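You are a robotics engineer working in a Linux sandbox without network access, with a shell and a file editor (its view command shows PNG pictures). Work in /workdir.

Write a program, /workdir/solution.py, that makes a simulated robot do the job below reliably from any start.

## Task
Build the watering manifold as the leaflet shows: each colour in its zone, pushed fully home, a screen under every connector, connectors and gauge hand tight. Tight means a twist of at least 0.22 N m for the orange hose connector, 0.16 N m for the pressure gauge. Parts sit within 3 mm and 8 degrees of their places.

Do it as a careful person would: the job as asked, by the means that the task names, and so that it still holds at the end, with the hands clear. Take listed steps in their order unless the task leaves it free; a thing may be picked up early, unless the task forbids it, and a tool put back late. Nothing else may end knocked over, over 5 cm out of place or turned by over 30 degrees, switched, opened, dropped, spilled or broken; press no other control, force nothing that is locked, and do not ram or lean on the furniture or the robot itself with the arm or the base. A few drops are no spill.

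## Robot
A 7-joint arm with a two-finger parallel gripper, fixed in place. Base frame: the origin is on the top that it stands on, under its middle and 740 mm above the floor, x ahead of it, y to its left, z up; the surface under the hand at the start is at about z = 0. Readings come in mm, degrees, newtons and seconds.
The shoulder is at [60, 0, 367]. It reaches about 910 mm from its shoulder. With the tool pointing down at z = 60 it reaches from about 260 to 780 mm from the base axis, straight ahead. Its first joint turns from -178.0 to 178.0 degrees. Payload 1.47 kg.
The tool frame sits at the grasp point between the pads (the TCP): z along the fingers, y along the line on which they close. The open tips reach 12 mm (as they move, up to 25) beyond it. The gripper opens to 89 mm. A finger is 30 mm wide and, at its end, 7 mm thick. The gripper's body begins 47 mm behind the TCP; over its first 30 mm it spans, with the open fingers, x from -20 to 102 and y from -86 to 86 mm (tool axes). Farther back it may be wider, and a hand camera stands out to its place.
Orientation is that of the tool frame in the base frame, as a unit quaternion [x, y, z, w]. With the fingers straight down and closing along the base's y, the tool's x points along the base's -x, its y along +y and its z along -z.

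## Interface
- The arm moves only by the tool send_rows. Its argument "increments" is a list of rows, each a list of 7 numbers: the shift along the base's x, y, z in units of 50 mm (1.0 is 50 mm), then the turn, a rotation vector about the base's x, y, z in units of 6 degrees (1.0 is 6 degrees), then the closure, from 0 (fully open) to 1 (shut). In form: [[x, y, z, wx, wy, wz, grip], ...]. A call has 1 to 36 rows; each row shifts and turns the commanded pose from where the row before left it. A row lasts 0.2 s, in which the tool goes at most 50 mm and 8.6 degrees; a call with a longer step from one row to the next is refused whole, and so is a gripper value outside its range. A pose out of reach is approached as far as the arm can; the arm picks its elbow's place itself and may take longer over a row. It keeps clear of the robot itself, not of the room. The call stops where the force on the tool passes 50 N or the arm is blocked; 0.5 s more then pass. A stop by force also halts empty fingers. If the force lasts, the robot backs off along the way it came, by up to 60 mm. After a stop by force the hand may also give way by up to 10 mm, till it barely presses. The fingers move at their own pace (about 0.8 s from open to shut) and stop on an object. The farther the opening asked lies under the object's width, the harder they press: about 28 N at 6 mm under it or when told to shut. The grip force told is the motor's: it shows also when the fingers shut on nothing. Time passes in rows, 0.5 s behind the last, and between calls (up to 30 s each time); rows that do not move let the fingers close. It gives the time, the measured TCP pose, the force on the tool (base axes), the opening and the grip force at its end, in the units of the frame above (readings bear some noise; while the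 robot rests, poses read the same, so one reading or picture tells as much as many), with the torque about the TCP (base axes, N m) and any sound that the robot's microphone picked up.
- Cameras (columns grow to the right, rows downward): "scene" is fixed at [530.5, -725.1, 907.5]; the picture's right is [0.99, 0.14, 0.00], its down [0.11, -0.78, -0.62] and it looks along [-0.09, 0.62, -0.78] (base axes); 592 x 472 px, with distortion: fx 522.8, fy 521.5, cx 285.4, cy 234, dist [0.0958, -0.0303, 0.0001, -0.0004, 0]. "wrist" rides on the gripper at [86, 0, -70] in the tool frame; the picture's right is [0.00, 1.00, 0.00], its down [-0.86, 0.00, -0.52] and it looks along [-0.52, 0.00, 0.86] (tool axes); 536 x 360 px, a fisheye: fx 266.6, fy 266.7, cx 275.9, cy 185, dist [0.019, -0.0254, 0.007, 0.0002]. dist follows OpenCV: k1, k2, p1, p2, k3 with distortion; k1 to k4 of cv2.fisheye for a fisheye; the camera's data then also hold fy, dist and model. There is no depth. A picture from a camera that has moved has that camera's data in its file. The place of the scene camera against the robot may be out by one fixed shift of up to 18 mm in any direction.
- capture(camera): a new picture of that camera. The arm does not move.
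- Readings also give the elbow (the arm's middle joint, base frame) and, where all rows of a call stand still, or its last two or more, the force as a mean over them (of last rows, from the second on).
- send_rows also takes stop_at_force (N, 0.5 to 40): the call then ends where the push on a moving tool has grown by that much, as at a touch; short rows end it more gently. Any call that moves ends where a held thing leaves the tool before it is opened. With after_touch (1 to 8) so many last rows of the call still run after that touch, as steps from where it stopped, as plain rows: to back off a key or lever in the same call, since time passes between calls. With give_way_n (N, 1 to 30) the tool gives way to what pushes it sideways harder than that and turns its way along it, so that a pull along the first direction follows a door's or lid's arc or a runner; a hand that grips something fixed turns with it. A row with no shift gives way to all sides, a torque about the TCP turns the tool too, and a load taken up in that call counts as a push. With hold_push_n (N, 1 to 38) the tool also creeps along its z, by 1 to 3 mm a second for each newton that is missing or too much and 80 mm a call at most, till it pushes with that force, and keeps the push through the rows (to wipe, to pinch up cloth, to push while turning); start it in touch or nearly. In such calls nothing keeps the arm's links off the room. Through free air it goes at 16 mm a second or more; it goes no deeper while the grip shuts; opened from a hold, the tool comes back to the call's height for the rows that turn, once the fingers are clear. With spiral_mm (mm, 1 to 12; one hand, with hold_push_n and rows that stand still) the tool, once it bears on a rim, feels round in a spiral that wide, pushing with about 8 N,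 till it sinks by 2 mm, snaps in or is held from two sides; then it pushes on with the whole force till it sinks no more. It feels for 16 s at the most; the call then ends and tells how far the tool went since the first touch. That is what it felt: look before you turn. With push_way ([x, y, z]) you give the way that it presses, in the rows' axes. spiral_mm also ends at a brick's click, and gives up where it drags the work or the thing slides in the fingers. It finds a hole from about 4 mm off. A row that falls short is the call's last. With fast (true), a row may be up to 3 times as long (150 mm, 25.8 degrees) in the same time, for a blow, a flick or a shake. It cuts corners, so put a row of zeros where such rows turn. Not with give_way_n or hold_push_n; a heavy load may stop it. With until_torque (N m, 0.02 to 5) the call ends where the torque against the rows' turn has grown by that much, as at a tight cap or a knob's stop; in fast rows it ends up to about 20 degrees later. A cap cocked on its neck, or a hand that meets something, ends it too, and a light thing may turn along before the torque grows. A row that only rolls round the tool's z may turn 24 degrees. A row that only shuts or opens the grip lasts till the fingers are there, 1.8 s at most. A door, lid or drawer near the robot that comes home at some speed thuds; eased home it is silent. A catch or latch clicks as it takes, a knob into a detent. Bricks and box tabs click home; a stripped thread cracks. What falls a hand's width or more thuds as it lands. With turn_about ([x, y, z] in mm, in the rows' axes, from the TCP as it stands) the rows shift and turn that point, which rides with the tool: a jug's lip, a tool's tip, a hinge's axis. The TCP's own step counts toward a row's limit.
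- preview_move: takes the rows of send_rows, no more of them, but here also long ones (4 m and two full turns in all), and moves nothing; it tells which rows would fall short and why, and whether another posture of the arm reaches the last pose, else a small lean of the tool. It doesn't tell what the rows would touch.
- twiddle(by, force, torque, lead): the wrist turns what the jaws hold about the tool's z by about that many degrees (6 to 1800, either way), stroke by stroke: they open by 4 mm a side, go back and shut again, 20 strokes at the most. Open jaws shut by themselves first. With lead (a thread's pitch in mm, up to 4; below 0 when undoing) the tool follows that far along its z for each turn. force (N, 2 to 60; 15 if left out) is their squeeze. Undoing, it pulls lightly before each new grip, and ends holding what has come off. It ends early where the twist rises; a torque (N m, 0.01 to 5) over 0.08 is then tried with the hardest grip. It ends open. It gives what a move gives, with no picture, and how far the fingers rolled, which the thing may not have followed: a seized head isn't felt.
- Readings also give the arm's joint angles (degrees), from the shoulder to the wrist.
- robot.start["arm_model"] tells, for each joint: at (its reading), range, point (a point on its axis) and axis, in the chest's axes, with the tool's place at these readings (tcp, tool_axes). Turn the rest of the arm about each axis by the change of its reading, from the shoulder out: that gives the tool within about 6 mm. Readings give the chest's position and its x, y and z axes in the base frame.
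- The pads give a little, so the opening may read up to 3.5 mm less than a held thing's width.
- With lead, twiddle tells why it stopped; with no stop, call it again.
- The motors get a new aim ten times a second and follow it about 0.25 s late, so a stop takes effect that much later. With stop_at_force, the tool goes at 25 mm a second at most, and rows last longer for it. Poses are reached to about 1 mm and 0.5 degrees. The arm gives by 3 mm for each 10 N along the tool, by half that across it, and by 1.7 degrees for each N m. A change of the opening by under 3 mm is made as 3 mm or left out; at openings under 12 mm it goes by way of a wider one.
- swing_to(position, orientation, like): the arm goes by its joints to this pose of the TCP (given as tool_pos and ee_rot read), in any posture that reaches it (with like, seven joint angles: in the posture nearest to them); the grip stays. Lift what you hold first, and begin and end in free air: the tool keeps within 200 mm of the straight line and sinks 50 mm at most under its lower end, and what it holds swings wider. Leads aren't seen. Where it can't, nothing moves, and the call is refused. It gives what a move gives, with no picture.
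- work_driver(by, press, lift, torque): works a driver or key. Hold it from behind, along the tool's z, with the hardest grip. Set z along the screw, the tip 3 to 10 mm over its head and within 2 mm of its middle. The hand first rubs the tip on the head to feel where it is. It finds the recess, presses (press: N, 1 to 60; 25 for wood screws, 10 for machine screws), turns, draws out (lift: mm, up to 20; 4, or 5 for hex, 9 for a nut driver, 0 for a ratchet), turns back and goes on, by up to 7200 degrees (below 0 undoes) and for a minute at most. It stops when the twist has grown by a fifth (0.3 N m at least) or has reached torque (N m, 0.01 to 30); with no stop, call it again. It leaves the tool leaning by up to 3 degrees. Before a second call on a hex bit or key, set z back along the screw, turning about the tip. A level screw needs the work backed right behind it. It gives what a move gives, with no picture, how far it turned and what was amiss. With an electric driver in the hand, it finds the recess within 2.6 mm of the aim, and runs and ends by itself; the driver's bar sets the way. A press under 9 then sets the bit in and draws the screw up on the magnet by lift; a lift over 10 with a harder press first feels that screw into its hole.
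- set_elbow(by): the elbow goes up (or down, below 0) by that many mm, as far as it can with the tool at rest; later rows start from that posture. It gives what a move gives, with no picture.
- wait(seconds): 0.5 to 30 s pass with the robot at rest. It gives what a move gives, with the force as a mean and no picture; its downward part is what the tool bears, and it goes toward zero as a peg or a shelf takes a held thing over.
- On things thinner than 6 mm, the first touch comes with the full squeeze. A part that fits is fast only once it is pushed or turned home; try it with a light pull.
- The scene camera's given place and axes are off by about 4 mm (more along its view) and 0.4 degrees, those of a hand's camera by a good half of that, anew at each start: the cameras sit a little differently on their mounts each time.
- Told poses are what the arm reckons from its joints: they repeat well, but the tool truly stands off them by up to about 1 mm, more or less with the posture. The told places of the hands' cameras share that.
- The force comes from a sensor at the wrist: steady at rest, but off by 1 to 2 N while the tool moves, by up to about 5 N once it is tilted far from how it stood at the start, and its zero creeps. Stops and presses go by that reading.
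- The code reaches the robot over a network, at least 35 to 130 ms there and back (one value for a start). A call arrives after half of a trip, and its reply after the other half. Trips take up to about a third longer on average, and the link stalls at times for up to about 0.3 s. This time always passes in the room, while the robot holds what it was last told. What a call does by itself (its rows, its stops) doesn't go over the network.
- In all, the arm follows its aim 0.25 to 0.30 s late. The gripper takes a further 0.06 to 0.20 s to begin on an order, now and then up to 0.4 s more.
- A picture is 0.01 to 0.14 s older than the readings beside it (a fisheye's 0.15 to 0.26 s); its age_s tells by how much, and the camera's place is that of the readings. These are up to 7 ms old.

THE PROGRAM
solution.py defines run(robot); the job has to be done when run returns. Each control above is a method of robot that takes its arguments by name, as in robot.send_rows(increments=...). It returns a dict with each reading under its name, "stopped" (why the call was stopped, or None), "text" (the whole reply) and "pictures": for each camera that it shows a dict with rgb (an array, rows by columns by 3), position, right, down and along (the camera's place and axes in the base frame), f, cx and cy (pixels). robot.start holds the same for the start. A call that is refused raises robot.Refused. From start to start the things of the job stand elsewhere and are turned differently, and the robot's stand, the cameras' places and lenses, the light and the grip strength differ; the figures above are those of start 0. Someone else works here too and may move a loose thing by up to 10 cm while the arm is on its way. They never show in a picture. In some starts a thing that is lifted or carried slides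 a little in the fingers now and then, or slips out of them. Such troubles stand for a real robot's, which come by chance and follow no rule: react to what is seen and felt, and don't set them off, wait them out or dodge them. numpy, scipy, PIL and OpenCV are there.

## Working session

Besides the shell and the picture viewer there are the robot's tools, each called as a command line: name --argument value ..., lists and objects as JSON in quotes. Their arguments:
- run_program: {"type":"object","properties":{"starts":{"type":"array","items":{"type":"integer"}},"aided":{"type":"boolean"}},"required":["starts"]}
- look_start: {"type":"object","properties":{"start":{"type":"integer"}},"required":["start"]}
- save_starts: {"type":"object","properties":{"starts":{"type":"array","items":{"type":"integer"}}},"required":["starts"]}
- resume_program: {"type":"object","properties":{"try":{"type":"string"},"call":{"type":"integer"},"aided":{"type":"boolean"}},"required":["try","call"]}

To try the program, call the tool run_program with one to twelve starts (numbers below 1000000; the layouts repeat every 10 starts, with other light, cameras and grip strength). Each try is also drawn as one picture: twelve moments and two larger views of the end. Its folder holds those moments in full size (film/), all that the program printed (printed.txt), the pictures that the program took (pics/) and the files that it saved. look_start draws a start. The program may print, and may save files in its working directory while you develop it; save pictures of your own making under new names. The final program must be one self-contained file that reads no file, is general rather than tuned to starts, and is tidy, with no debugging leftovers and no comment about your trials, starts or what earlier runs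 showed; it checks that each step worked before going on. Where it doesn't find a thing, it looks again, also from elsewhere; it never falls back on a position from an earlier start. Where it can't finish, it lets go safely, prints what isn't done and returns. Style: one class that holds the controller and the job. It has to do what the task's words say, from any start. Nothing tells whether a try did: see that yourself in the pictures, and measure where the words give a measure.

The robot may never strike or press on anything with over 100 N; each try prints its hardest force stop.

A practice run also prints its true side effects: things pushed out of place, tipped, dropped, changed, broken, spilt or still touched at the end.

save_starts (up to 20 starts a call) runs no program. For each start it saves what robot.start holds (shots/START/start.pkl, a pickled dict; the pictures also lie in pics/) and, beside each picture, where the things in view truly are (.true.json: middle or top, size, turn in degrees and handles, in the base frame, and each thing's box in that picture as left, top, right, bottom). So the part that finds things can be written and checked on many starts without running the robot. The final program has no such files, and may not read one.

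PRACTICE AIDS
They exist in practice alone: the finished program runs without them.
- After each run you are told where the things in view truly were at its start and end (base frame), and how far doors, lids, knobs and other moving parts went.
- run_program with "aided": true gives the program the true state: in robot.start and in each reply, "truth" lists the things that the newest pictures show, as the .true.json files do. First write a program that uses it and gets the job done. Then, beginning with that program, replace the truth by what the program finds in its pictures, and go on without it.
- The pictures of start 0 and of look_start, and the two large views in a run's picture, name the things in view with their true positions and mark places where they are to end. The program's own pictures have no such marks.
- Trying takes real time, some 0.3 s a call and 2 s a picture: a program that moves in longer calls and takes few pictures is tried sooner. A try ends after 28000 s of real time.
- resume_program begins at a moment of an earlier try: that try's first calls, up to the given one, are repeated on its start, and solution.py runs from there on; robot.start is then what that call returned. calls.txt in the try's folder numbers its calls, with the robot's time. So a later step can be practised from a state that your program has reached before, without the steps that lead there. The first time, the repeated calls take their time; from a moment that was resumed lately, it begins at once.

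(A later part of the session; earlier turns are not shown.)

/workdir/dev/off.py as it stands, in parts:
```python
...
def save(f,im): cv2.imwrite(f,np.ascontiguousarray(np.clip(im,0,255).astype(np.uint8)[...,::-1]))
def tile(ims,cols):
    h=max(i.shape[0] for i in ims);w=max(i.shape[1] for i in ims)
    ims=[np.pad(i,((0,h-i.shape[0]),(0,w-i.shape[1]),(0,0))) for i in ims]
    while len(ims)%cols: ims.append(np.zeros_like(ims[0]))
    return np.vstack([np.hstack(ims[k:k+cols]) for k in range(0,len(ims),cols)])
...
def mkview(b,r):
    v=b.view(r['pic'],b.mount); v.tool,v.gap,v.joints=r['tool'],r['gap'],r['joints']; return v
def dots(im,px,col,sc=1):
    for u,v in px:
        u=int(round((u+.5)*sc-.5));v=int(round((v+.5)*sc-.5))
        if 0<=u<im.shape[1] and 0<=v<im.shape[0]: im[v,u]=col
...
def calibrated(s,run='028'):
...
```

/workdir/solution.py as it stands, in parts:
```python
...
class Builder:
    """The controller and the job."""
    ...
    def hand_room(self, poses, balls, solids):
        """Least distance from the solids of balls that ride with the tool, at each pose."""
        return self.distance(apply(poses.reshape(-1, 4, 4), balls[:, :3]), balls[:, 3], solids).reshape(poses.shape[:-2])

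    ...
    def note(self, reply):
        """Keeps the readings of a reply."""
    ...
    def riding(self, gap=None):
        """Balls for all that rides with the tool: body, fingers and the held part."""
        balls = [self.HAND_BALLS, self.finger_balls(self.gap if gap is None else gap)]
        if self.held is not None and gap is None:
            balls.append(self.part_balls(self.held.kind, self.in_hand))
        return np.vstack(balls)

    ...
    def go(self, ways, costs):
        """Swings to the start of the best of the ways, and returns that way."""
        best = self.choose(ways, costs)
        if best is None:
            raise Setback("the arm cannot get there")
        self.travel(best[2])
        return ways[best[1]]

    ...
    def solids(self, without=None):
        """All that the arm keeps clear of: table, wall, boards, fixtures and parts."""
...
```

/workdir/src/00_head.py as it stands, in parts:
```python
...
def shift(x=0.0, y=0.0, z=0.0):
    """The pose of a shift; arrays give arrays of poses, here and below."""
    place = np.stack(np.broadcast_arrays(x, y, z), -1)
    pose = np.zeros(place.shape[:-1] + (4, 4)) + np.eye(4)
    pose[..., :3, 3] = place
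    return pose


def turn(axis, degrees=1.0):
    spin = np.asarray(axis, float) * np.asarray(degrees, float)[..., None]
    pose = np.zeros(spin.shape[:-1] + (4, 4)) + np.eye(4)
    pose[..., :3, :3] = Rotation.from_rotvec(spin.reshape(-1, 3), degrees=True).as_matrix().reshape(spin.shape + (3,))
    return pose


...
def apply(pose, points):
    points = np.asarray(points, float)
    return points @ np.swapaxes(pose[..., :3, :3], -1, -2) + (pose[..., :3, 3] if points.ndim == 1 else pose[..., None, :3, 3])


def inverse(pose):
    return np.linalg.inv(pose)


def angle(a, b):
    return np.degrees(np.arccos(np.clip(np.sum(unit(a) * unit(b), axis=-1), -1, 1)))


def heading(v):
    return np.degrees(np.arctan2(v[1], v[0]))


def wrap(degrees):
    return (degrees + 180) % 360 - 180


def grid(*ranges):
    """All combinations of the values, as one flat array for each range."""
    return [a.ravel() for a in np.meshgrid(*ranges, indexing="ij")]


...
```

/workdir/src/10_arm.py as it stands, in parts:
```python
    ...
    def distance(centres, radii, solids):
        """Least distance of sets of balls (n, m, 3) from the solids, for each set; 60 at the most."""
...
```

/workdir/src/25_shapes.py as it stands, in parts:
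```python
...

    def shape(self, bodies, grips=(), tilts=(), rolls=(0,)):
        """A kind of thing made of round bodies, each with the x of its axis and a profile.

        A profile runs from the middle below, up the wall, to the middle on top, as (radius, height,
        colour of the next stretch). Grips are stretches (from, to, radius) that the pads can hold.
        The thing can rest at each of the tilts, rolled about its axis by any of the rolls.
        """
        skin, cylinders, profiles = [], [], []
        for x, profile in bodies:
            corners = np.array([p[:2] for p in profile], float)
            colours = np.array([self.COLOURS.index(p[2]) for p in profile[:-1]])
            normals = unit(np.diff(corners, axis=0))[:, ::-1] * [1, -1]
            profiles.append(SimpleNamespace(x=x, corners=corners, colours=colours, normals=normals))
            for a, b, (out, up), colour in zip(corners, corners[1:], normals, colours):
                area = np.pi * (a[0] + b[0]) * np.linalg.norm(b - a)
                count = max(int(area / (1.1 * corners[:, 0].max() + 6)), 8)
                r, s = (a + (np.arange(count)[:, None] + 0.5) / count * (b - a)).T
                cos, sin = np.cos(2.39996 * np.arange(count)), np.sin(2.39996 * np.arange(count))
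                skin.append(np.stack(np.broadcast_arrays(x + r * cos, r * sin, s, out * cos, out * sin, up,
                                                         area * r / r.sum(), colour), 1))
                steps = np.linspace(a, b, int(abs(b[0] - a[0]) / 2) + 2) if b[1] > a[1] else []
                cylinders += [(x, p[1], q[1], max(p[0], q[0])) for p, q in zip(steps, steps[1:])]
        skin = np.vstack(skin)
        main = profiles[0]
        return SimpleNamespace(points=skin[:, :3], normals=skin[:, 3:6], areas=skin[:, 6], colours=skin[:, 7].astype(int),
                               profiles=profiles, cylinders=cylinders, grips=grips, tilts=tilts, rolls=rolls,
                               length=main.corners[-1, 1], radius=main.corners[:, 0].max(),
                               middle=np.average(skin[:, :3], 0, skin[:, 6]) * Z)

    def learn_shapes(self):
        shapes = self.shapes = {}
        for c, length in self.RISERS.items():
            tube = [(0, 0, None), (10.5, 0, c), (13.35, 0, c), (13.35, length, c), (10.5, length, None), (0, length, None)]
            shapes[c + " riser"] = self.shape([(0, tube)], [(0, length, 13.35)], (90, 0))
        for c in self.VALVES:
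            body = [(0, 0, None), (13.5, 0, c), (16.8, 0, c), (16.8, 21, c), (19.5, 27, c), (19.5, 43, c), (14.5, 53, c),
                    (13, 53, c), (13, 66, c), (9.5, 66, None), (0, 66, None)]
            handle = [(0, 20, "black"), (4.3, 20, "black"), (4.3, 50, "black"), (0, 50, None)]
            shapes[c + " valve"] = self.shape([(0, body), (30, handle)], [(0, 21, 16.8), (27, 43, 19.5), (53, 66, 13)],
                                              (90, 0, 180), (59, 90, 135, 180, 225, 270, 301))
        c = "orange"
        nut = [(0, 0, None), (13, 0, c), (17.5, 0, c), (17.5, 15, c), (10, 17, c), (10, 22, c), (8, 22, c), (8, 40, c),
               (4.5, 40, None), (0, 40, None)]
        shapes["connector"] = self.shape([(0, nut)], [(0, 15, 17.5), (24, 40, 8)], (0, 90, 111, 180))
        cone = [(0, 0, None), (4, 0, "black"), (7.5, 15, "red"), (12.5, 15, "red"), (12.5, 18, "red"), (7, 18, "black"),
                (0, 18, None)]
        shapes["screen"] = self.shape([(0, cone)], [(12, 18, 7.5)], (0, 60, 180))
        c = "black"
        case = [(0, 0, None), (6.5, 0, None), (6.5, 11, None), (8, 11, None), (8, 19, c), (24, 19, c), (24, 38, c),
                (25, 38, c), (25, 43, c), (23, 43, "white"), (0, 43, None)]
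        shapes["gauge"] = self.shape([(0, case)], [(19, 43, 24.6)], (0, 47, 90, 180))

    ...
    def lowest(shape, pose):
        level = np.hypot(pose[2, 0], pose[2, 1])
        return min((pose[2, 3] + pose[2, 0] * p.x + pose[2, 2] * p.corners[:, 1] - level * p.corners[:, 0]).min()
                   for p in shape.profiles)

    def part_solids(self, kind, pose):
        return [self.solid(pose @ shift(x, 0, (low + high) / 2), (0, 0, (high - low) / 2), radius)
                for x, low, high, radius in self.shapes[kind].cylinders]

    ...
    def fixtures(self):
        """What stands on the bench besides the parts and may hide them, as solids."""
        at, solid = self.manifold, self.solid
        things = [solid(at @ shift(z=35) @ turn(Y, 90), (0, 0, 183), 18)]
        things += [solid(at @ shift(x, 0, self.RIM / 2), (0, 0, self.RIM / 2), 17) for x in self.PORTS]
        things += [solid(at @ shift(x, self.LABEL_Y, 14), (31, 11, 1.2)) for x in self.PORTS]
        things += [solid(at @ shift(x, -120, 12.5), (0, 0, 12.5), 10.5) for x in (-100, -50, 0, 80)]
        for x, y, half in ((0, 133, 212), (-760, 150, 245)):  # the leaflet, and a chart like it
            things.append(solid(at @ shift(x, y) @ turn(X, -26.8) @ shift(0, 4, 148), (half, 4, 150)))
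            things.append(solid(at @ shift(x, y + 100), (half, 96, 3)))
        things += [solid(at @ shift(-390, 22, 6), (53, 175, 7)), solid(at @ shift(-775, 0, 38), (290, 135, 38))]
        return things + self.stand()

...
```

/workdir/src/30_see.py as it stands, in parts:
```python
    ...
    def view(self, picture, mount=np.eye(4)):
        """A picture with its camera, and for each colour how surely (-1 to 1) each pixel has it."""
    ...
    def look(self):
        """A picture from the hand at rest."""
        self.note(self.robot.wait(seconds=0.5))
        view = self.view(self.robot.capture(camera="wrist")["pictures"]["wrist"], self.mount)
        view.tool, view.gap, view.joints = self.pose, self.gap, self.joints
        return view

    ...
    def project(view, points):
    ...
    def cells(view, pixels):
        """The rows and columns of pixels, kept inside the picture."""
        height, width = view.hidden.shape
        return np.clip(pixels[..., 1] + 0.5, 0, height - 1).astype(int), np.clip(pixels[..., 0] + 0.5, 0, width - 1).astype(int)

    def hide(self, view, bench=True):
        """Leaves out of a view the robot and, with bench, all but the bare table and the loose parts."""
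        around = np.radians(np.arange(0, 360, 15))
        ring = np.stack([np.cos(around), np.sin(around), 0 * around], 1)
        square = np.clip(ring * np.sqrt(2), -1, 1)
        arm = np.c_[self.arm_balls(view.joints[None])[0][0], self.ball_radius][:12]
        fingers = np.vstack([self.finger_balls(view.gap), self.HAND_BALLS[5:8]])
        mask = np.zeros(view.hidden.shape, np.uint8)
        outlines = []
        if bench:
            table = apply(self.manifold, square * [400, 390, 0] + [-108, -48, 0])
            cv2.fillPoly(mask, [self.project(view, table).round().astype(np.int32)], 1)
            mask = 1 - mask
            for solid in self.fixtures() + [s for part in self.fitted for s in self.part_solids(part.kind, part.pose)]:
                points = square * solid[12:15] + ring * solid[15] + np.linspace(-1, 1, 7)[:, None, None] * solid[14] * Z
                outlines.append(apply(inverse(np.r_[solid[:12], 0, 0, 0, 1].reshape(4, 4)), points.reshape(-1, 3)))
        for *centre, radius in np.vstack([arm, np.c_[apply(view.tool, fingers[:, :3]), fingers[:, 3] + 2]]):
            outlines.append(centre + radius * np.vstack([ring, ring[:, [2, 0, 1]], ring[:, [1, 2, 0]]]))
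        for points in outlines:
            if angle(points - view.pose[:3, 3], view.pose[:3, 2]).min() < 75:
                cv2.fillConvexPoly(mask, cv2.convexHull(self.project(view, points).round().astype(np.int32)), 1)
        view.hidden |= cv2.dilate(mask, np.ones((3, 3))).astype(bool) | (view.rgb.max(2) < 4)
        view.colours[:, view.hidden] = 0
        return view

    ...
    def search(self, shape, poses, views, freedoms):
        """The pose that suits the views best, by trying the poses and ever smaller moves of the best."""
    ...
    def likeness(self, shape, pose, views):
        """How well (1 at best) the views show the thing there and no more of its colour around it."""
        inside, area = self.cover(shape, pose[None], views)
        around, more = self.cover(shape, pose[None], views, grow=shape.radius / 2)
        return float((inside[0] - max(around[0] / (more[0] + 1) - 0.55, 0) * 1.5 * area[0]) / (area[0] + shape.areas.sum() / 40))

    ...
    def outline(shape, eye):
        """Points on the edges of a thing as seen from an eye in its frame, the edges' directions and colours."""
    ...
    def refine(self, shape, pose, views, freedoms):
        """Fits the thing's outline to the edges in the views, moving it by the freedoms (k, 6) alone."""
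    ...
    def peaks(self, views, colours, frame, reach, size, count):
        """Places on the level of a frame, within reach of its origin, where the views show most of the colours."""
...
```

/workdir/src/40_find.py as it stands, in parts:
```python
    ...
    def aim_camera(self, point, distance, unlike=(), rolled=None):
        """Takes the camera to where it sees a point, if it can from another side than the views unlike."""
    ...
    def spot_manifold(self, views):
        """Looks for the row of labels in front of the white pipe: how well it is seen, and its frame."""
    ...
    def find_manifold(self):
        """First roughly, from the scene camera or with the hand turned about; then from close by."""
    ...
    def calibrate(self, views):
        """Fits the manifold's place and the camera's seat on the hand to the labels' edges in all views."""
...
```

View /workdir/v/a.png

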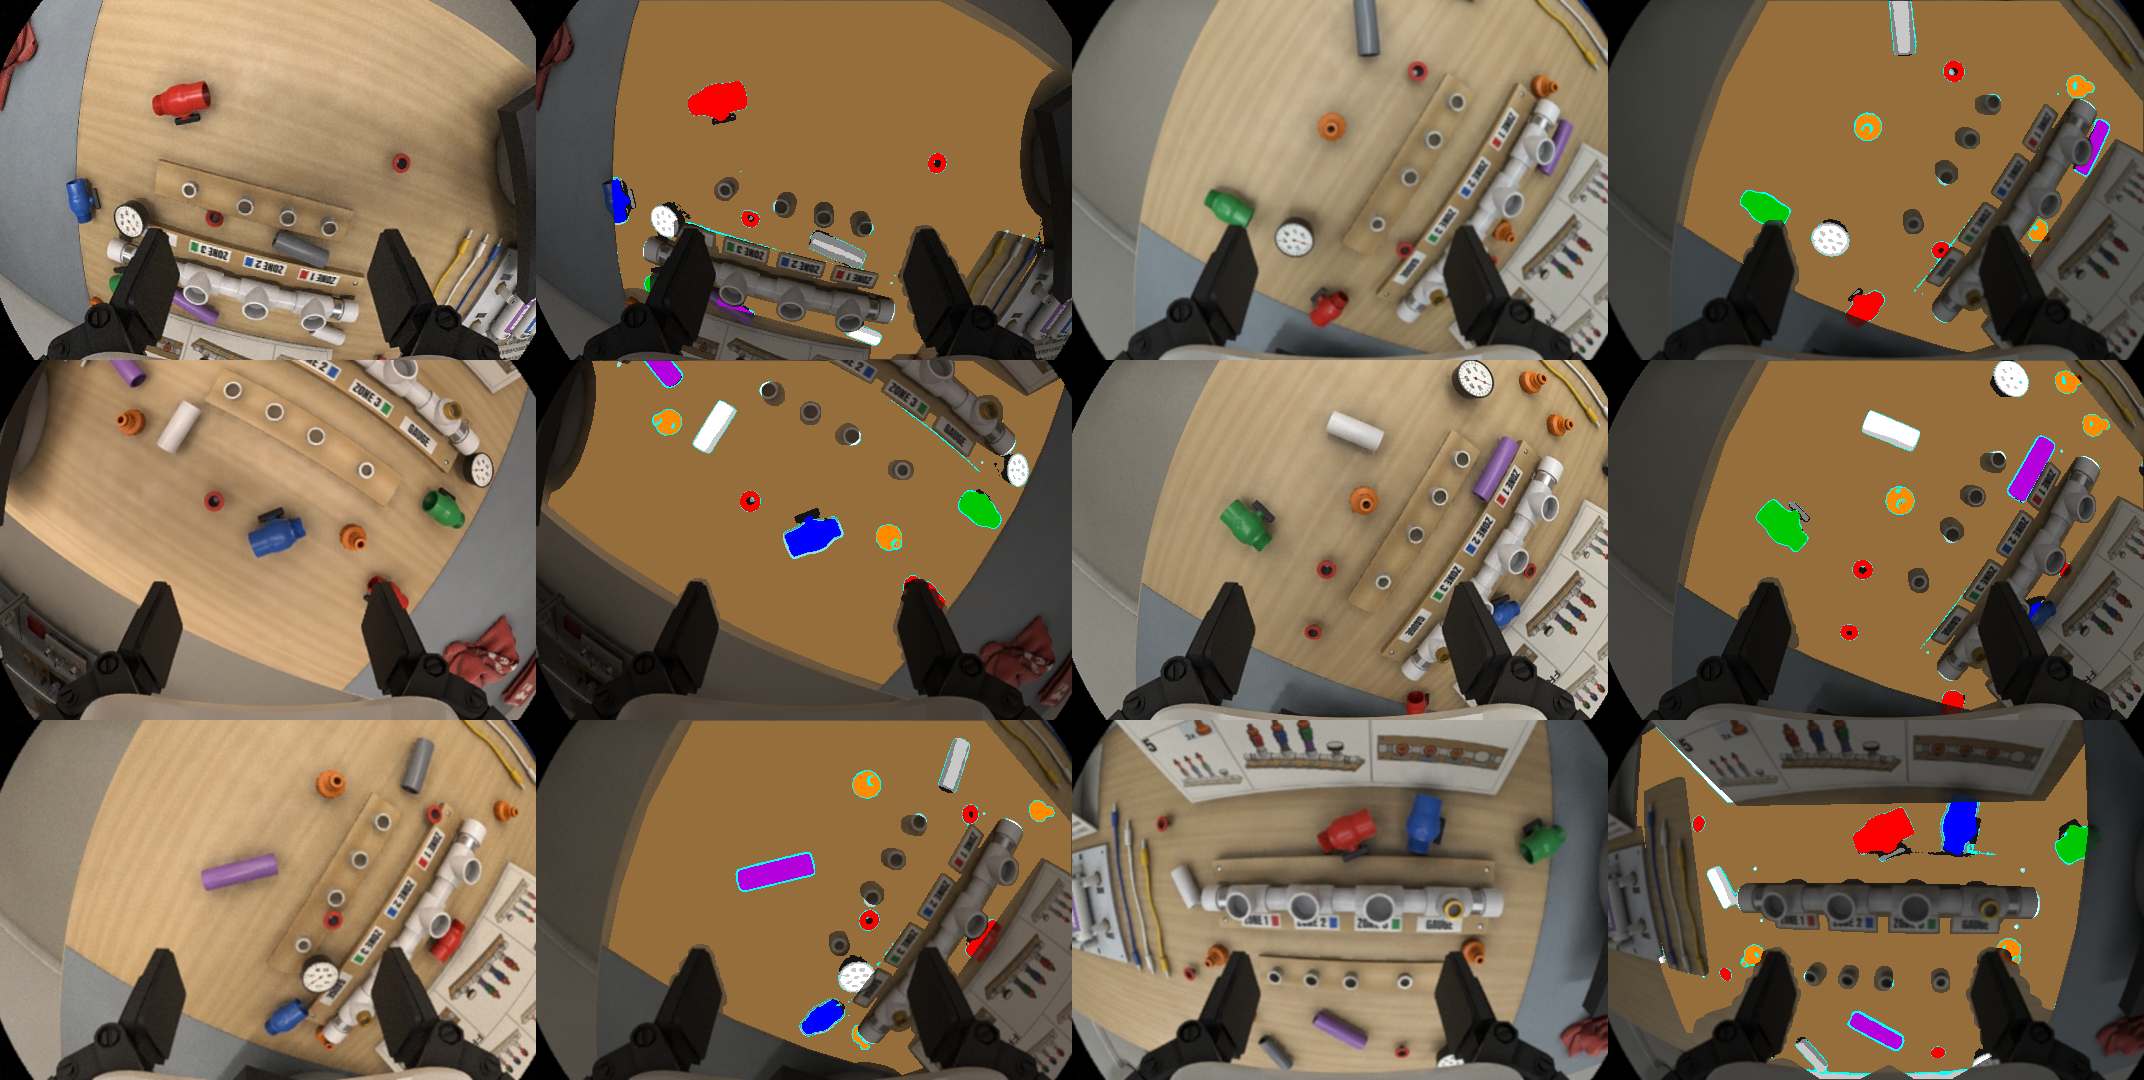

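```bash
cd /workdir && python3 - <<'EOF'
p='src/25_shapes.py'; s=open(p).read()
s=s.replace("(0, 0, 183), 18)]","(0, 0, 187), 18.5)]").replace("(0, 0, self.RIM / 2), 17) for x","(0, 0, self.RIM / 2), 17.5) for x")
s=s.replace("((0, 133, 212), (-760, 150, 245))","((0, 131, 235), (-760, 150, 245))")
open(p,'w').write(s)
p='src/30_see.py'; s=open(p).read()
s=s.replace("square * [400, 390, 0] + [-108, -48, 0]","square * [415, 395, 0] + [-95, -53, 15]")
open(p,'w').write(s)
EOF
cat > src/45_survey.py <<'EOF'
    def sweep(self):
        """Pictures of the whole bench."""
        spots = ((-240, 50), (-240, -200), (0, -210), (210, -200), (210, 50), (0, 60))
        return [self.aim_camera(apply(self.manifold, (x, y, 0)), 330) for x, y in spots]

    def survey(self):
        """Measures the manifold from four sides, with the hand turned four ways, and finds the parts."""
        self.find_manifold()
        views = []
        for x, rolled in ((-60, 0), (60, 90), (60, 180), (-60, 270)):
            views.append(self.aim_camera(apply(self.manifold, (x, self.LABEL_Y, 15)), 210, views, rolled))
        views = [self.hide(view, bench=False) for view in views + self.sweep()]
        self.manifold = self.spot_manifold(views)[1]
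        self.calibrate(views)
        self.discover([self.hide(view) for view in views])

    # ---------------------------------------------------------------- finding the parts

    def middle(self, part):
        return apply(part.pose, self.shapes[part.kind].middle)

    def ground(self, place):
        """The point under a place on the table, the holder or the board."""
        x, y, _ = apply(inverse(self.manifold), place)
        height = 15 if abs(x) < 185 and abs(y) < 50 else 6 if abs(x) < 135 and abs(y + 120) < 25 else 0
        return apply(self.manifold, (x, y, height))

    def best_views(self, place, views):
        """The up to three views that show a place best."""
        around = place + np.stack(grid((-20, 0, 20), (-20, 0, 20), (0,)), 1)
        worth = np.array([np.mean(~view.hidden[self.cells(view, self.project(view, around))]) ** 2
                          / np.linalg.norm(view.pose[:3, 3] - place) for view in views])
        return [views[k] for k in np.argsort(-worth)[:3] if worth[k] >= 0.35 * worth.max()]

    def freedoms(self, pose, level):
        """The ways in which a resting thing's pose is uncertain, by how much; with level, those along the table."""
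        ways = [[*4 * X, 0, 0, 0], [*4 * Y, 0, 0, 0], [0, 0, 0, *8 * Z], [0, 0, 0, *12 * pose[:3, 2]]]
        return np.array(ways if level else ways + [[*1.5 * Z, 0, 0, 0], [0, 0, 0, *2 * X], [0, 0, 0, *2 * Y]])

    def identify(self, kind, place, views):
        """A part of a kind, resting near a place in the way that suits the views best."""
        shape, found = self.shapes[kind], []
        for tilt in shape.tilts:
            rests = np.array([self.rest(shape, tilt, roll) for roll in (shape.rolls if tilt % 180 else (0,))])
            headings = np.arange(0, 360, 20) if tilt % 180 or len(shape.rolls) > 1 else np.zeros(1)
            poses = (shift(*self.ground(place)) @ turn(Z, headings)[:, None] @ rests).reshape(-1, 4, 4)
            pose = self.search(shape, poses, views, lambda pose: self.freedoms(pose, True))
            found.append(SimpleNamespace(kind=kind, pose=pose, likeness=self.likeness(shape, pose, views) - 0.02 * bool(found)))
            if found[0].likeness < 0:
                break
        return max(found, key=lambda part: part.likeness)

    def wanted(self, kind):
        """How many parts of a kind are neither fitted, nor held, nor known to lie somewhere."""
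        known = self.loose + self.fitted + [self.held] * (self.held is not None)
        return (3 if kind in ("screen", "connector") else 1) - sum(part.kind == kind for part in known)

    def discover(self, views):
        """Looks in the views for the parts that are missing."""
        def free(kind, place):
            return all(self.distance(place[None, None], 0, self.part_solids(part.kind, part.pose))[0] > 0.5 * self.shapes[kind].radius
                       for part in self.loose)

        candidates = []
        for kind, shape in self.shapes.items():
            if self.wanted(kind):
                level = self.manifold @ shift(-40, -60, shape.height)
                for place in self.peaks(views, [shape.colour], level, 430, 2 * shape.radius, 4 + self.wanted(kind)):
                    if free(kind, place):
                        candidates.append(self.identify(kind, place, self.best_views(place, views)))
        self.candidates = candidates
        for part in sorted(candidates, key=lambda part: -part.likeness * self.shapes[part.kind].areas.sum() ** 0.3 ):
            if part.likeness > 0.35 and self.wanted(part.kind) and free(part.kind, self.middle(part)):
                self.loose.append(part)

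EOF
python3 - <<'EOF'
p='/workdir/src/25_shapes.py'; s=open(p).read()
s=s.replace("def shape(self, bodies, grips=(), tilts=(), rolls=(0,)):","def shape(self, colour, height, bodies, grips, tilts, rolls=(0,)):")
s=s.replace("for a, b, (out, up), colour in zip(corners, corners[1:], normals, colours):","for a, b, (out, up), paint in zip(corners, corners[1:], normals, colours):").replace("area * r / r.sum(), colour), 1))","area * r / r.sum(), paint), 1))")
s=s.replace("profiles=profiles, cylinders","colour=self.COLOURS.index(colour), height=height, profiles=profiles, cylinders")
s=s.replace('self.shape([(0, tube)]','self.shape(c, 13, [(0, tube)]').replace('self.shape([(0, body)','self.shape(c, 18, [(0, body)').replace('self.shape([(0, nut)]','self.shape(c, 15, [(0, nut)]').replace('self.shape([(0, cone)]','self.shape("red", 17, [(0, cone)]').replace('self.shape([(0, case)]','self.shape("white", 42, [(0, case)]')
open(p,'w').write(s)
EOF
cd dev && cat >> off.py <<'EOF'
NAMES={'filter screen':'screen','orange hose connector':'connector','pressure gauge':'gauge','red shut-off valve':'red valve','blue shut-off valve':'blue valve','green shut-off valve':'green valve'}
def truths(R):
    T={}
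    for r in R.rec:
        for t in r['truth'] or []:
            k=NAMES.get(t['name'],t['name'])
            if k in NAMES.values() or 'riser' in k: T[k,tuple(np.round(np.array(t['centre'])/15))]=dict(t,kind=k)
    return list(T.values())
def centre(b,p):
    return apply(p.pose,((7 if 'valve' in p.kind else 0),0,b.shapes[p.kind].length/2))
def overlay(b,v,parts,sc=2,col=(255,0,255)):
    im=cv2.resize(v.rgb,None,fx=sc,fy=sc,interpolation=cv2.INTER_CUBIC)
    for p in parts:
        pts=b.outline(b.shapes[p.kind],apply(inverse(p.pose),v.pose[:3,3]))[0]
        dots(im,b.project(v,apply(p.pose,pts)),(0,255,255) if 'red' in p.kind or 'purple' in p.kind or p.kind in('screen','connector') else col,sc)
    return im
def crop(b,v,im,P,sc,w=200,h=None):
    h=h or w; c=(b.project(v,P)+.5)*sc; im=np.pad(im,((h,h),(w,w),(0,0))); u=int(np.clip(c[0],0,im.shape[1]-2*w))+w//2; t=int(np.clip(c[1],0,im.shape[0]-2*h))+h//2
    return im[t:t+h,u:u+w].copy()
EOF
cat > t9.py <<'EOF'
from off import *
for s in map(int,sys.argv[1:]):
    R,b,views=calibrated(s); t0=time.time(); views=[b.hide(v) for v in views[1:]]; b.discover(views); T=truths(R); out=[]
    for p in b.loose:
        t=min((t for t in T if t['kind']==p.kind),key=lambda t:np.linalg.norm(centre(b,p)-t['centre'])); d=np.linalg.norm(centre(b,p)-t['centre']); tilt=angle(p.pose[:3,2],Z)
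        dy=wrap(heading(p.pose[:3,2])-t['yaw']+90) if tilt>20 else 0
        if 'riser' in p.kind: dy=wrap(2*dy)/2
        out.append('%s %.2f d%.0f'%(p.kind[:3]+p.kind[-2:],p.likeness,d)+(' TILT %d/%d'%(tilt,t['tilt']) if abs(tilt-t['tilt'])>8 else '')+(' YAW %d'%dy if abs(dy)>6 else ''))
    rest=sorted((p for p in b.candidates if all(p is not q for q in b.loose)),key=lambda p:-p.likeness)[:4]
    print(s,'n',len(b.loose),'%.0fs'%(time.time()-t0),', '.join(out),'\n     rejected',[(p.kind,round(p.likeness,2),apply(inverse(b.manifold),b.middle(p))[:2].round().tolist()) for p in rest],flush=True)
    pickle.dump(b.loose,open(f'../v/loose{s}.pkl','wb'))
EOF
export OMP_NUM_THREADS=1 OPENBLAS_NUM_THREADS=1; (python3 t9.py 0 1 2 3 4 > /tmp/a.txt 2>&1 &  python3 t9.py 5 6 7 8 9 > /tmp/b.txt 2>&1; wait); cat /tmp/a.txt /tmp/b.txt
```

```text
0 n 12 3s redve 0.79 d1, purer 0.77 d2, greve 0.70 d3, greer 0.73 d388 YAW -73, whier 0.76 d2, bluve 0.64 d2, gauge 0.58 d1, conor 0.65 d11 TILT 111/0 YAW 80, conor 0.62 d2, scren 0.84 d10 TILT 59/0 YAW -162, conor 0.50 d2, scren 0.51 d2 
     rejected [('white riser', 0.72, [303.0, -16.0]), ('white riser', 0.71, [300.0, 95.0]), ('white riser', 0.71, [300.0, -167.0]), ('grey riser', 0.71, [300.0, -241.0])]
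1 n 11 4s purer 0.77 d1, greer 0.76 d654 YAW 23, redve 0.68 d13, greve 0.65 d3, whier 0.73 d2, bluve 0.63 d9, gauge 0.60 d379 TILT 47/0 YAW -164, conor 0.45 d1, conor 0.36 d1, scren 0.42 d2, scren 0.39 d0 
     rejected [('white riser', 0.79, [297.0, -397.0]), ('grey riser', 0.73, [-222.0, 2.0]), ('grey riser', 0.72, [301.0, 97.0]), ('white riser', 0.72, [301.0, 95.0])]
2 n 13 3s purer 0.77 d1, greer 0.79 d448 YAW 51, redve 0.72 d1, bluve 0.68 d1, greve 0.57 d3, gauge 0.59 d1, whier 0.60 d1, scren 0.61 d1, conor 0.43 d1, conor 0.42 d2, conor 0.41 d2, scren 0.46 d1, scren 0.43 d1 
     rejected [('white riser', 0.82, [299.0, -402.0]), ('grey riser', 0.78, [301.0, 79.0]), ('grey riser', 0.75, [300.0, -173.0]), ('grey riser', 0.73, [301.0, -41.0])]
3 n 13 3s greer 0.82 d387 YAW -78, purer 0.77 d2, greve 0.72 d1, redve 0.71 d5, whier 0.77 d1, gauge 0.60 d429 TILT 47/0 YAW 156, bluve 0.51 d2, conor 0.57 d2, conor 0.54 d1, conor 0.51 d1, scren 0.65 d0, scren 0.57 d1, scren 0.50 d1 
     rejected [('white riser', 0.84, [302.0, 60.0]), ('grey riser', 0.75, [303.0, 192.0]), ('white riser', 0.74, [298.0, -376.0]), ('white riser', 0.73, [304.0, 209.0])]
4 n 13 3s redve 0.77 d1, greve 0.73 d1, purer 0.75 d1, greer 0.78 d666 YAW -55, whier 0.80 d1, bluve 0.55 d2, gauge 0.42 d143 TILT 47/0 YAW -98, conor 0.46 d2, conor 0.45 d2, conor 0.39 d2, scren 0.54 d1, scren 0.47 d1, scren 0.42 d1 
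     rejected [('grey riser', 0.76, [-155.0, 86.0]), ('white riser', 0.75, [299.0, -156.0]), ('white riser', 0.75, [301.0, -402.0]), ('grey riser', 0.69, [301.0, 74.0])]
5 n 12 4s greve 0.79 d1, redve 0.73 d4 YAW -176, whier 0.79 d0, purer 0.69 d1, greer 0.72 d493 YAW -27, bluve 0.63 d1, gauge 0.56 d163 TILT 46/0 YAW -52, conor 0.52 d0, conor 0.43 d1, scren 0.54 d1, conor 0.36 d1, scren 0.41 d1 
     rejected [('grey riser', 0.72, [300.0, -143.0]), ('grey riser', 0.71, [301.0, 154.0]), ('white riser', 0.7, [300.0, -397.0]), ('grey riser', 0.69, [300.0, -394.0])]
6 n 13 3s redve 0.81 d1, greve 0.76 d2, purer 0.72 d2, greer 0.72 d546 YAW 88, bluve 0.61 d3, gauge 0.62 d2, whier 0.66 d302 YAW -51, conor 0.59 d4, conor 0.49 d3, conor 0.47 d3, scren 0.49 d4, scren 0.42 d2, scren 0.39 d2 
     rejected [('grey riser', 0.71, [301.0, -385.0]), ('grey riser', 0.69, [301.0, 81.0]), ('grey riser', 0.69, [301.0, -0.0]), ('white riser', 0.65, [302.0, -229.0])]
7 n 12 3s greer 0.84 d507 YAW 81, redve 0.76 d3, whier 0.78 d530 YAW 20, purer 0.70 d1, greve 0.67 d9, bluve 0.62 d2, gauge 0.61 d1, conor 0.51 d1, conor 0.45 d0, scren 0.60 d2, conor 0.44 d11 TILT 89/0 YAW -153, scren 0.44 d0 
     rejected [('white riser', 0.75, [-219.0, -296.0]), ('grey riser', 0.75, [301.0, -394.0]), ('grey riser', 0.72, [-204.0, -113.0]), ('white riser', 0.68, [304.0, -215.0])]
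8 n 12 3s redve 0.73 d2, greer 0.79 d1 YAW 9, greve 0.72 d8, purer 0.74 d1, whier 0.77 d1, bluve 0.64 d2, gauge 0.60 d544 TILT 47/0 YAW 128, conor 0.59 d7 TILT 180/0, conor 0.47 d2, conor 0.36 d2, scren 0.47 d1, scren 0.41 d1 
     rejected [('grey riser', 0.75, [303.0, -94.0]), ('white riser', 0.73, [304.0, -96.0]), ('grey riser', 0.73, [304.0, -177.0]), ('grey riser', 0.72, [304.0, 215.0])]
9 n 13 3s purer 0.80 d1, redve 0.74 d1, greer 0.75 d626 YAW -68, greve 0.69 d0, bluve 0.66 d1 YAW 176, whier 0.70 d1, gauge 0.50 d1, conor 0.52 d2, conor 0.49 d1, conor 0.47 d1, scren 0.58 d1, scren 0.48 d1, scren 0.48 d1 
     rejected [('grey riser', 0.71, [301.0, -49.0]), ('grey riser', 0.71, [300.0, -177.0]), ('white riser', 0.69, [301.0, -393.0]), ('grey riser', 0.68, [301.0, -384.0])]
```

```bash
cd /workdir && python3 - <<'EOF'
p='src/30_see.py'; s=open(p).read()
s=s.replace('''            table = apply(self.manifold, square * [415, 395, 0] + [-95, -53, 15])
            cv2.fillPoly(mask, [self.project(view, table).round().astype(np.int32)], 1)
            mask = 1 - mask
''','''            for margin, height in ((0, 0), (30, 20)):
                table = apply(self.manifold, square * [400 + margin, 385 + margin, 0] + [-110, -48, height])
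                mask = cv2.fillPoly(np.ones_like(mask), [self.project(view, table).round().astype(np.int32)], 0)
                view.colours[len(self.HUES):, mask > 0] = 0  # the floor is grey too
''')
open(p,'w').write(s)
EOF
cat > dev/x_collect.py <<'EOF'

import pickle, time
def run(robot):
    b = Builder(robot); rec = []; t0 = time.time()
    def logged():
        b.note(robot.wait(seconds=0.5)); r = robot.capture(camera="wrist")
        v = b.view(r["pictures"]["wrist"], b.mount); v.tool, v.gap, v.joints = b.pose, b.gap, b.joints
        rec.append(dict(pic=r["pictures"]["wrist"], tool=b.pose, gap=b.gap, joints=b.joints, truth=r.get("truth"), tag=tag[0], M=b.manifold))
        return v
    b.look = logged; tag = ['survey']
    try:
        b.survey()
        N={'filter screen':'screen','orange hose connector':'connector','pressure gauge':'gauge','red shut-off valve':'red valve','blue shut-off valve':'blue valve','green shut-off valve':'green valve'}
        T={}
        for r in rec:
            for t in r['truth']:
                k=N.get(t['name'],t['name'])
                if k in b.shapes: T[k,tuple(t['centre'])]=t
        b.loose=[SimpleNamespace(kind=k,pose=shift(*c[:2])@turn(Z,t['yaw']-90)@b.rest(b.shapes[k],t['tilt'],90*(t['tilt']>20))) for (k,c),t in T.items()]
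        done=set()
        for (k,c),t in T.items():
            tag[0]=(k,c)
            try:
                v=b.aim_camera(np.array(c),200); w=b.aim_camera(np.array(c),180,[v])
                x,y,_=apply(inverse(b.manifold),c)
                if k not in done and y<-170 and 'riser' not in k:
                    done.add(k); tag[0]=('near',k,c)
                    for a0 in (0,120,240):
                        slant,around,roll=grid((58,64),np.arange(a0,a0+91,30),np.arange(0,360,30))
                        cams=shift(*c)@turn(Z,around)@turn(Y,slant)@turn(Z,roll-around)@shift(z=135)@turn(X,160)
                        tools=cams@inverse(b.camera); room=b.hand_room(tools,b.riding(),b.solids())
                        b.go(tools[:,None],np.where(room>12,angle(tools[:,:3,2],-Z)/30,np.inf)); b.look()
            except Setback as e: print(k,c,e)
    finally:
        pickle.dump(dict(start=robot.start, rec=rec), open('rec.pkl', 'wb'))
EOF
cat src/*.py dev/x_collect.py > solution.py
```

```text
(no output)
```

run_program --starts '[0,4,5,7]' --aided true

```text
start 0: the program ran to its end; ended at 200 s after 162 calls; force stops 0; side effects: none; picture: runs/029_start0/film.png
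truly, at the start (base frame, mm): filter screen middle [271.0, -112.0, 9.0], turned -98.0 degrees; filter screen middle [426.0, 260.0, 9.0], turned -134.0 degrees; filter screen middle [524.0, -161.0, 8.0], turned -78.0 degrees; white riser middle [481.0, 110.0, 13.0], turned 27.0 degrees; red shut-off valve middle [469.0, -308.0, 16.0], turned 68.0 degrees; orange hose connector middle [349.0, 134.0, 20.0], turned 77.0 degrees; grey riser middle [439.0, -69.0, 13.0], turned 34.0 degrees; blue shut-off valve middle [698.0, -292.0, 16.0], turned 153.0 degrees; orange hose connector middle [491.0, 249.0, 20.0], turned 44.0 degrees; purple riser middle [648.0, -52.0, 13.0], turned 22.0 degrees; green shut-off valve middle [725.0, -144.0, 19.0], turned -105.0 degrees; orange hose connector middle [874.0, -121.0, 20.0], turned 150.0 degrees; pressure gauge middle [617.0, -225.0, 22.0], turned -131.0 degrees; white stem plug middle [353.0, 282.0, 7.0], turned 135.0 degrees; blue stem plug middle [349.0, 342.0, 7.0], turned 135.0 degrees; yellow stem plug middle [356.0, 222.0, 7.0], turned 135.0 degrees
truly, at the end (base frame, mm): filter screen middle [271.0, -112.0, 9.0], turned -98.0 degrees; filter screen middle [524.0, -161.0, 8.0], turned -78.0 degrees; white riser middle [481.0, 110.0, 13.0], turned 27.0 degrees; red shut-off valve middle [469.0, -308.0, 16.0], turned 68.0 degrees; orange hose connector middle [349.0, 134.0, 20.0], turned 77.0 degrees; grey riser middle [439.0, -69.0, 13.0], turned 34.0 degrees; blue shut-off valve middle [698.0, -292.0, 16.0], turned 153.0 degrees; orange hose connector middle [491.0, 249.0, 20.0], turned 44.0 degrees; purple riser middle [648.0, -52.0, 13.0], turned 22.0 degrees; green shut-off valve middle [725.0, -144.0, 19.0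], turned -105.0 degrees; orange hose connector middle [874.0, -121.0, 20.0], turned 150.0 degrees; pressure gauge middle [617.0, -225.0, 22.0], turned -131.0 degrees; plywood screen holder middle [465.0, -158.0, 13.0], turned -45.0 degrees; manifold leaflet middle [711.0, 89.0, 133.0], turned -45.0 degrees

start 4: the program ran to its end; ended at 202 s after 170 calls; force stops 0; side effects: none; picture: runs/029_start4/film.png
truly, at the start (base frame, mm): filter screen middle [40.0, -429.0, 9.0], turned 151.0 degrees; filter screen middle [322.0, -190.0, 9.0], turned -19.0 degrees; filter screen middle [320.0, -256.0, 9.0], turned -162.0 degrees; white riser middle [100.0, -345.0, 13.0], turned 85.0 degrees; red shut-off valve middle [38.0, -700.0, 16.0], turned 171.0 degrees; orange hose connector middle [374.0, -455.0, 20.0], turned 136.0 degrees; grey riser middle [374.0, -335.0, 13.0], turned -35.0 degrees; blue shut-off valve middle [45.0, -513.0, 16.0], turned 52.0 degrees; orange hose connector middle [80.0, -280.0, 20.0], turned 82.0 degrees; purple riser middle [149.0, -219.0, 13.0], turned 158.0 degrees; green shut-off valve middle [197.0, -705.0, 16.0], turned 6.0 degrees; orange hose connector middle [86.0, -607.0, 20.0], turned 38.0 degrees; pressure gauge middle [271.0, -712.0, 22.0], turned -93.0 degrees; plywood screen holder middle [167.0, -490.0, 13.0], turned -90.0 degrees
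truly, at the end (base frame, mm): filter screen middle [40.0, -429.0, 9.0], turned 151.0 degrees; filter screen middle [322.0, -190.0, 9.0], turned -19.0 degrees; filter screen middle [320.0, -256.0, 9.0], turned -162.0 degrees; white riser middle [100.0, -345.0, 13.0], turned 85.0 degrees; red shut-off valve middle [38.0, -700.0, 16.0], turned 171.0 degrees; orange hose connector middle [374.0, -455.0, 20.0], turned 136.0 degrees; grey riser middle [374.0, -335.0, 13.0], turned -35.0 degrees; blue shut-off valve middle [45.0, -513.0, 16.0], turned 52.0 degrees; orange hose connector middle [80.0, -280.0, 20.0], turned 82.0 degrees; purple riser middle [149.0, -219.0, 13.0], turned 158.0 degrees; green shut-off valve middle [197.0, -705.0, 16.0], turned 6.0 degrees; orange hose connector middle [86.0, -607.0, 20.0], turned 38.0 degrees; pressure gauge middle [271.0, -712.0, 22.0], turned -93.0 degrees; plywood screen holder middle [167.0, -490.0, 13.0], turned -90.0 degrees; manifold leaflet middle [516.0, -490.0, 133.0], turned -90.0 degrees
red valve (38.0, -700.0, 16.0) the arm cannot get there

start 5: the program ran to its end; ended at 176 s after 150 calls; force stops 0; side effects: none; picture: runs/029_start5/film.png
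truly, at the start (base frame, mm): filter screen middle [420.0, 328.0, 7.0], turned 71.0 degrees; filter screen middle [794.0, -49.0, 7.0], turned 132.0 degrees; filter screen middle [785.0, 204.0, 7.0], turned 14.0 degrees; white riser middle [755.0, 52.0, 11.0], turned -154.0 degrees; red shut-off valve middle [506.0, -10.0, 17.0], turned 115.0 degrees; orange hose connector middle [718.0, 164.0, 18.0], turned -27.0 degrees; grey riser middle [644.0, 361.0, 11.0], turned 28.0 degrees; blue shut-off valve middle [413.0, -24.0, 14.0], turned 168.0 degrees; orange hose connector middle [687.0, 277.0, 18.0], turned 130.0 degrees; purple riser middle [523.0, 284.0, 11.0], turned -124.0 degrees; green shut-off valve middle [251.0, -21.0, 14.0], turned -60.0 degrees; orange hose connector middle [336.0, 139.0, 18.0], turned -102.0 degrees; pressure gauge middle [339.0, 332.0, 20.0], turned 106.0 degrees; plywood screen holder middle [510.0, 183.0, 11.0], turned 180.0 degrees
truly, at the end (base frame, mm): filter screen middle [420.0, 328.0, 7.0], turned 71.0 degrees; filter screen middle [794.0, -49.0, 7.0], turned 132.0 degrees; filter screen middle [785.0, 204.0, 7.0], turned 14.0 degrees; white riser middle [755.0, 52.0, 11.0], turned -154.0 degrees; red shut-off valve middle [506.0, -10.0, 17.0], turned 115.0 degrees; orange hose connector middle [718.0, 164.0, 18.0], turned -27.0 degrees; grey riser middle [644.0, 361.0, 11.0], turned 28.0 degrees; blue shut-off valve middle [413.0, -24.0, 14.0], turned 168.0 degrees; orange hose connector middle [687.0, 277.0, 18.0], turned 130.0 degrees; purple riser middle [523.0, 284.0, 11.0], turned -124.0 degrees; green shut-off valve middle [251.0, -21.0, 14.0], turned -60.0 degrees; orange hose connector middle [336.0, 139.0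, 18.0], turned -102.0 degrees; pressure gauge middle [339.0, 332.0, 20.0], turned 106.0 degrees; plywood screen holder middle [510.0, 183.0, 11.0], turned 180.0 degrees; unfolded red t-shirt middle [-68.0, 333.0, 26.0], its own corners (two of the hem, then the upper outer ends) [[-91.0, 388.0, 6.0], [-44.0, 363.0, 2.0], [-102.0, 324.0, 1.0], [78.0, 335.0, 7.0]], the middle of its top edge [-30.0, 294.0, 2.0], 20% lying open
connector (687.0, 277.0, 18.0) the arm cannot get there

start 7: the program ran to its end; ended at 171 s after 138 calls; force stops 0; side effects: none; picture: runs/029_start7/film.png
truly, at the start (base frame, mm): filter screen middle [572.0, 171.0, 7.0], turned 152.0 degrees; filter screen middle [379.0, 220.0, 15.0], turned 58.0 degrees; filter screen middle [675.0, 303.0, 7.0], turned -123.0 degrees; white riser middle [630.0, 409.0, 11.0], turned 156.0 degrees; red shut-off valve middle [442.0, 37.0, 17.0], turned 88.0 degrees; orange hose connector middle [674.0, 51.0, 18.0], turned -53.0 degrees; grey riser middle [614.0, 225.0, 11.0], turned 100.0 degrees; blue shut-off valve middle [209.0, 183.0, 14.0], turned -108.0 degrees; orange hose connector middle [520.0, 309.0, 18.0], turned -6.0 degrees; purple riser middle [373.0, 349.0, 11.0], turned 43.0 degrees; green shut-off valve middle [294.0, 18.0, 14.0], turned -131.0 degrees; orange hose connector middle [203.0, 103.0, 18.0], turned -90.0 degrees; pressure gauge middle [309.0, 196.0, 20.0], turned -62.0 degrees; plywood screen holder middle [410.0, 233.0, 11.0], turned 180.0 degrees; manifold leaflet middle [410.0, -116.0, 131.0], turned -180.0 degrees; yellow tube middle [755.0, 148.0, 3.0]
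truly, at the end (base frame, mm): filter screen middle [572.0, 171.0, 7.0], turned 152.0 degrees; filter screen middle [379.0, 220.0, 15.0], turned 58.0 degrees; filter screen middle [675.0, 303.0, 7.0], turned -123.0 degrees; white riser middle [630.0, 409.0, 11.0], turned 156.0 degrees; red shut-off valve middle [442.0, 37.0, 17.0], turned 88.0 degrees; orange hose connector middle [674.0, 51.0, 18.0], turned -53.0 degrees; grey riser middle [614.0, 225.0, 11.0], turned 100.0 degrees; blue shut-off valve middle [209.0, 183.0, 14.0], turned -108.0 degrees; orange hose connector middle [520.0, 309.0, 18.0], turned -6.0 degrees; purple riser middle [373.0, 349.0, 11.0], turned 43.0 degrees; green shut-off valve middle [294.0, 18.0, 14.0], turned -131.0 degrees; orange hose connector middle [203.0, 103.0, 18.0], turned -90.0 degrees; pressure gauge middle [309.0, 196.0, 20.0], turned -62.0 degrees; plywood screen holder middle [410.0, 233.0, 11.0], turned 180.0 degrees; manifold leaflet middle [410.0, -116.0, 131.0], turned -180.0 degrees
screen (675.0, 303.0, 7.0) the arm cannot get there
```

```bash
cd /workdir/dev && cat > t10.py <<'EOF'
from off import *
want=sys.argv[1].split(','); ims=[]
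for s in (0,4,5,7):
    R,b,views=calibrated(s,'029'); G={}
    for r in R.rec:
        if r['tag']!='survey': G.setdefault(r['tag'][-2:],[]).append(r)
    for (k,c),rs in G.items():
        if len(rs)>2 and any(w in k for w in want):
            vs=[b.hide(mkview(b,r)) for r in rs]
            p=b.identify(k,np.array(c),vs[:2]); sh=b.shapes[k]
            p.pose=b.refine(sh,p.pose,vs,b.freedoms(p.pose,False))
            print(s,k,'%.2f'%p.likeness,centre(b,p)-c,'tilt %.1f'%angle(p.pose[:3,2],Z),'low %.1f'%(b.lowest(sh,p.pose)-b.manifold[2,3]))
            for v in vs[2:4]:
                sc=min(4.5,110/sh.length*1.5)
                ims.append(crop(b,v,overlay(b,v,[p],sc),b.middle(p),sc,440))
save('../v/a.png',tile(ims[:8],4))
EOF
export OMP_NUM_THREADS=1 OPENBLAS_NUM_THREADS=1; python3 t10.py conn,gauge
```

```text
0 0.63 rough [-0.43 -1.11 -0.29] fine [-1.42 -0.19 -0.12 -0.05] [ 2.73  1.86  2.34 -0.04 -0.05 -0.07] (np.float64(0.20778384065185643), np.float64(604.7092320311563))
4 0.42 rough [ 0.85  2.84 -0.19] fine [ 0.7   0.16 -1.07  0.08] [ 3.32  3.11 -3.23 -0.4   0.07 -0.06] (np.float64(0.2079282630061899), np.float64(814.7317550082103))
4 connector 0.57 [-0.32 -0.06 -0.25] tilt 0.5 low 0.7
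5 0.58 rough [ 0.73 -0.1   0.59] fine [0.16 0.35 0.04 0.03] [ 1.29 -0.75 -6.98 -0.07  0.01 -0.02] (np.float64(0.20324340035479724), np.float64(753.8282633840133))
5 gauge 0.62 [ 0.43 -0.25 -1.31] tilt 1.3 low -1.0
7 0.65 rough [0.45 0.6  0.45] fine [ 0.28  0.27  0.16 -0.05] [-0.32  2.32  0.58  0.05  0.18  0.25] (np.float64(0.2510095519650697), np.float64(734.2158909514391))
7 connector 0.52 [ 0.33 -0.04  0.48] tilt 0.2 low 0.3
```

View /workdir/v/a.png

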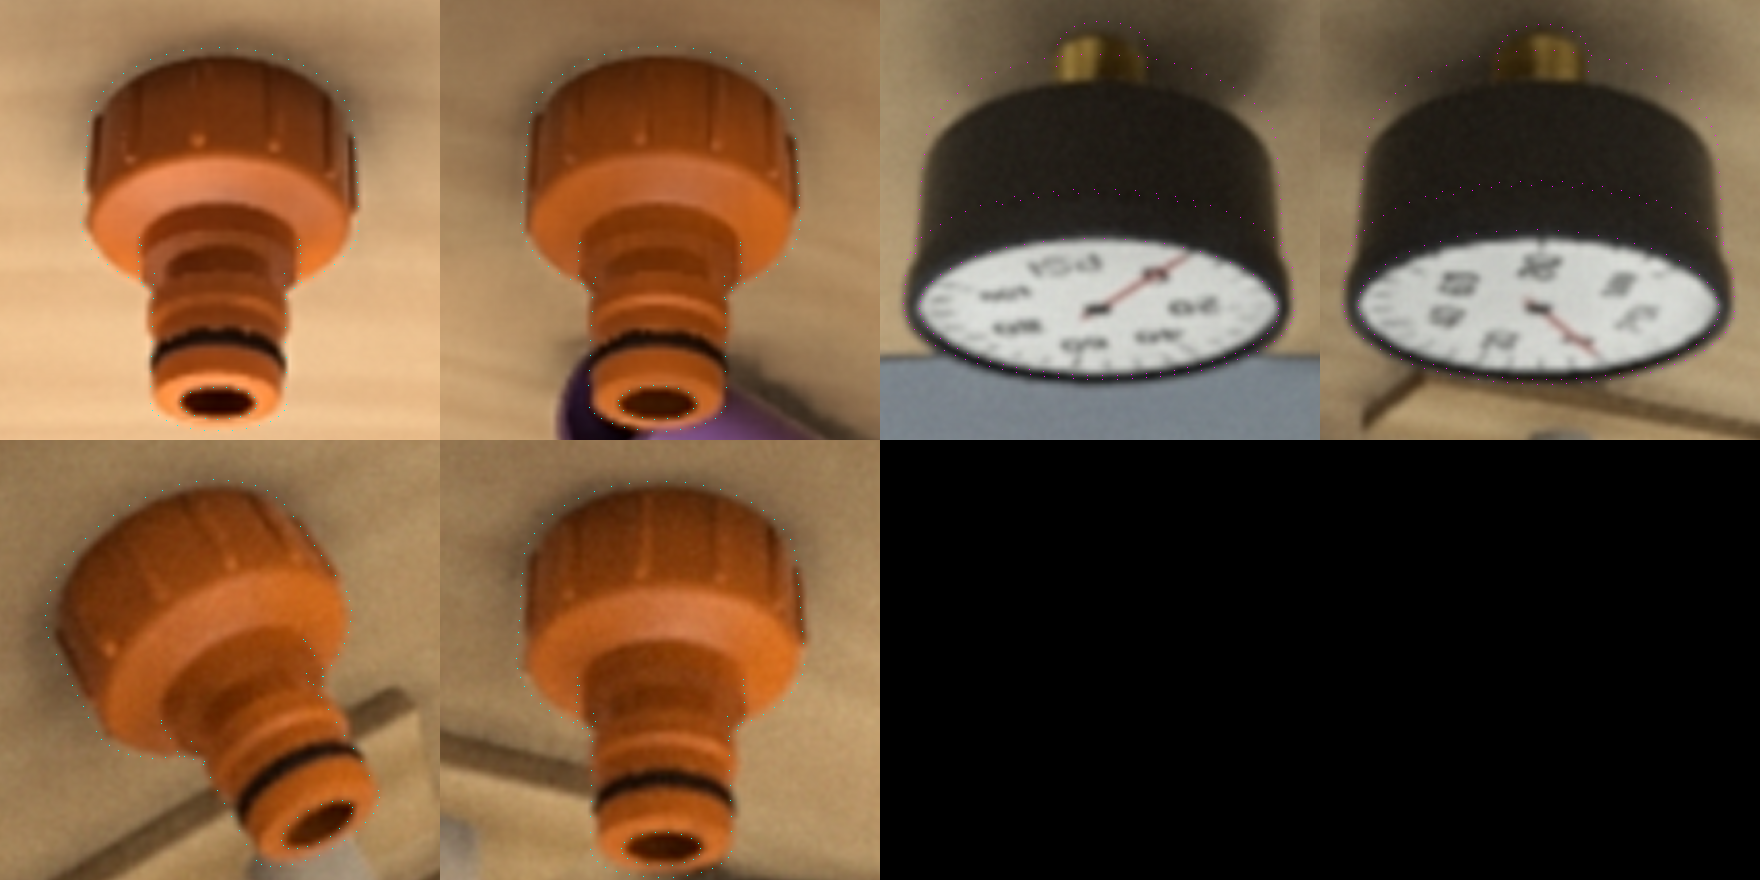

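```bash
cd /workdir/dev && export OMP_NUM_THREADS=1 OPENBLAS_NUM_THREADS=1; python3 t10.py valve,screen
```

```text
0 screen 0.69 [-1.36 -0.27  0.41] tilt 0.9 low 0.5
0 red valve 0.70 [-1.84 -1.39  8.72] tilt 90.9 low -0.8
4 screen 0.70 [ 0.45 -0.01 -0.32] tilt 0.3 low 0.7
4 red valve 0.74 [-0.26 -0.23 -0.77] tilt 89.8 low 0.1
4 blue valve 0.69 [ 0.29 -0.2  -1.2 ] tilt 90.1 low -0.8
5 screen 0.64 [-0.11  0.15  0.09] tilt 0.6 low 0.0
```

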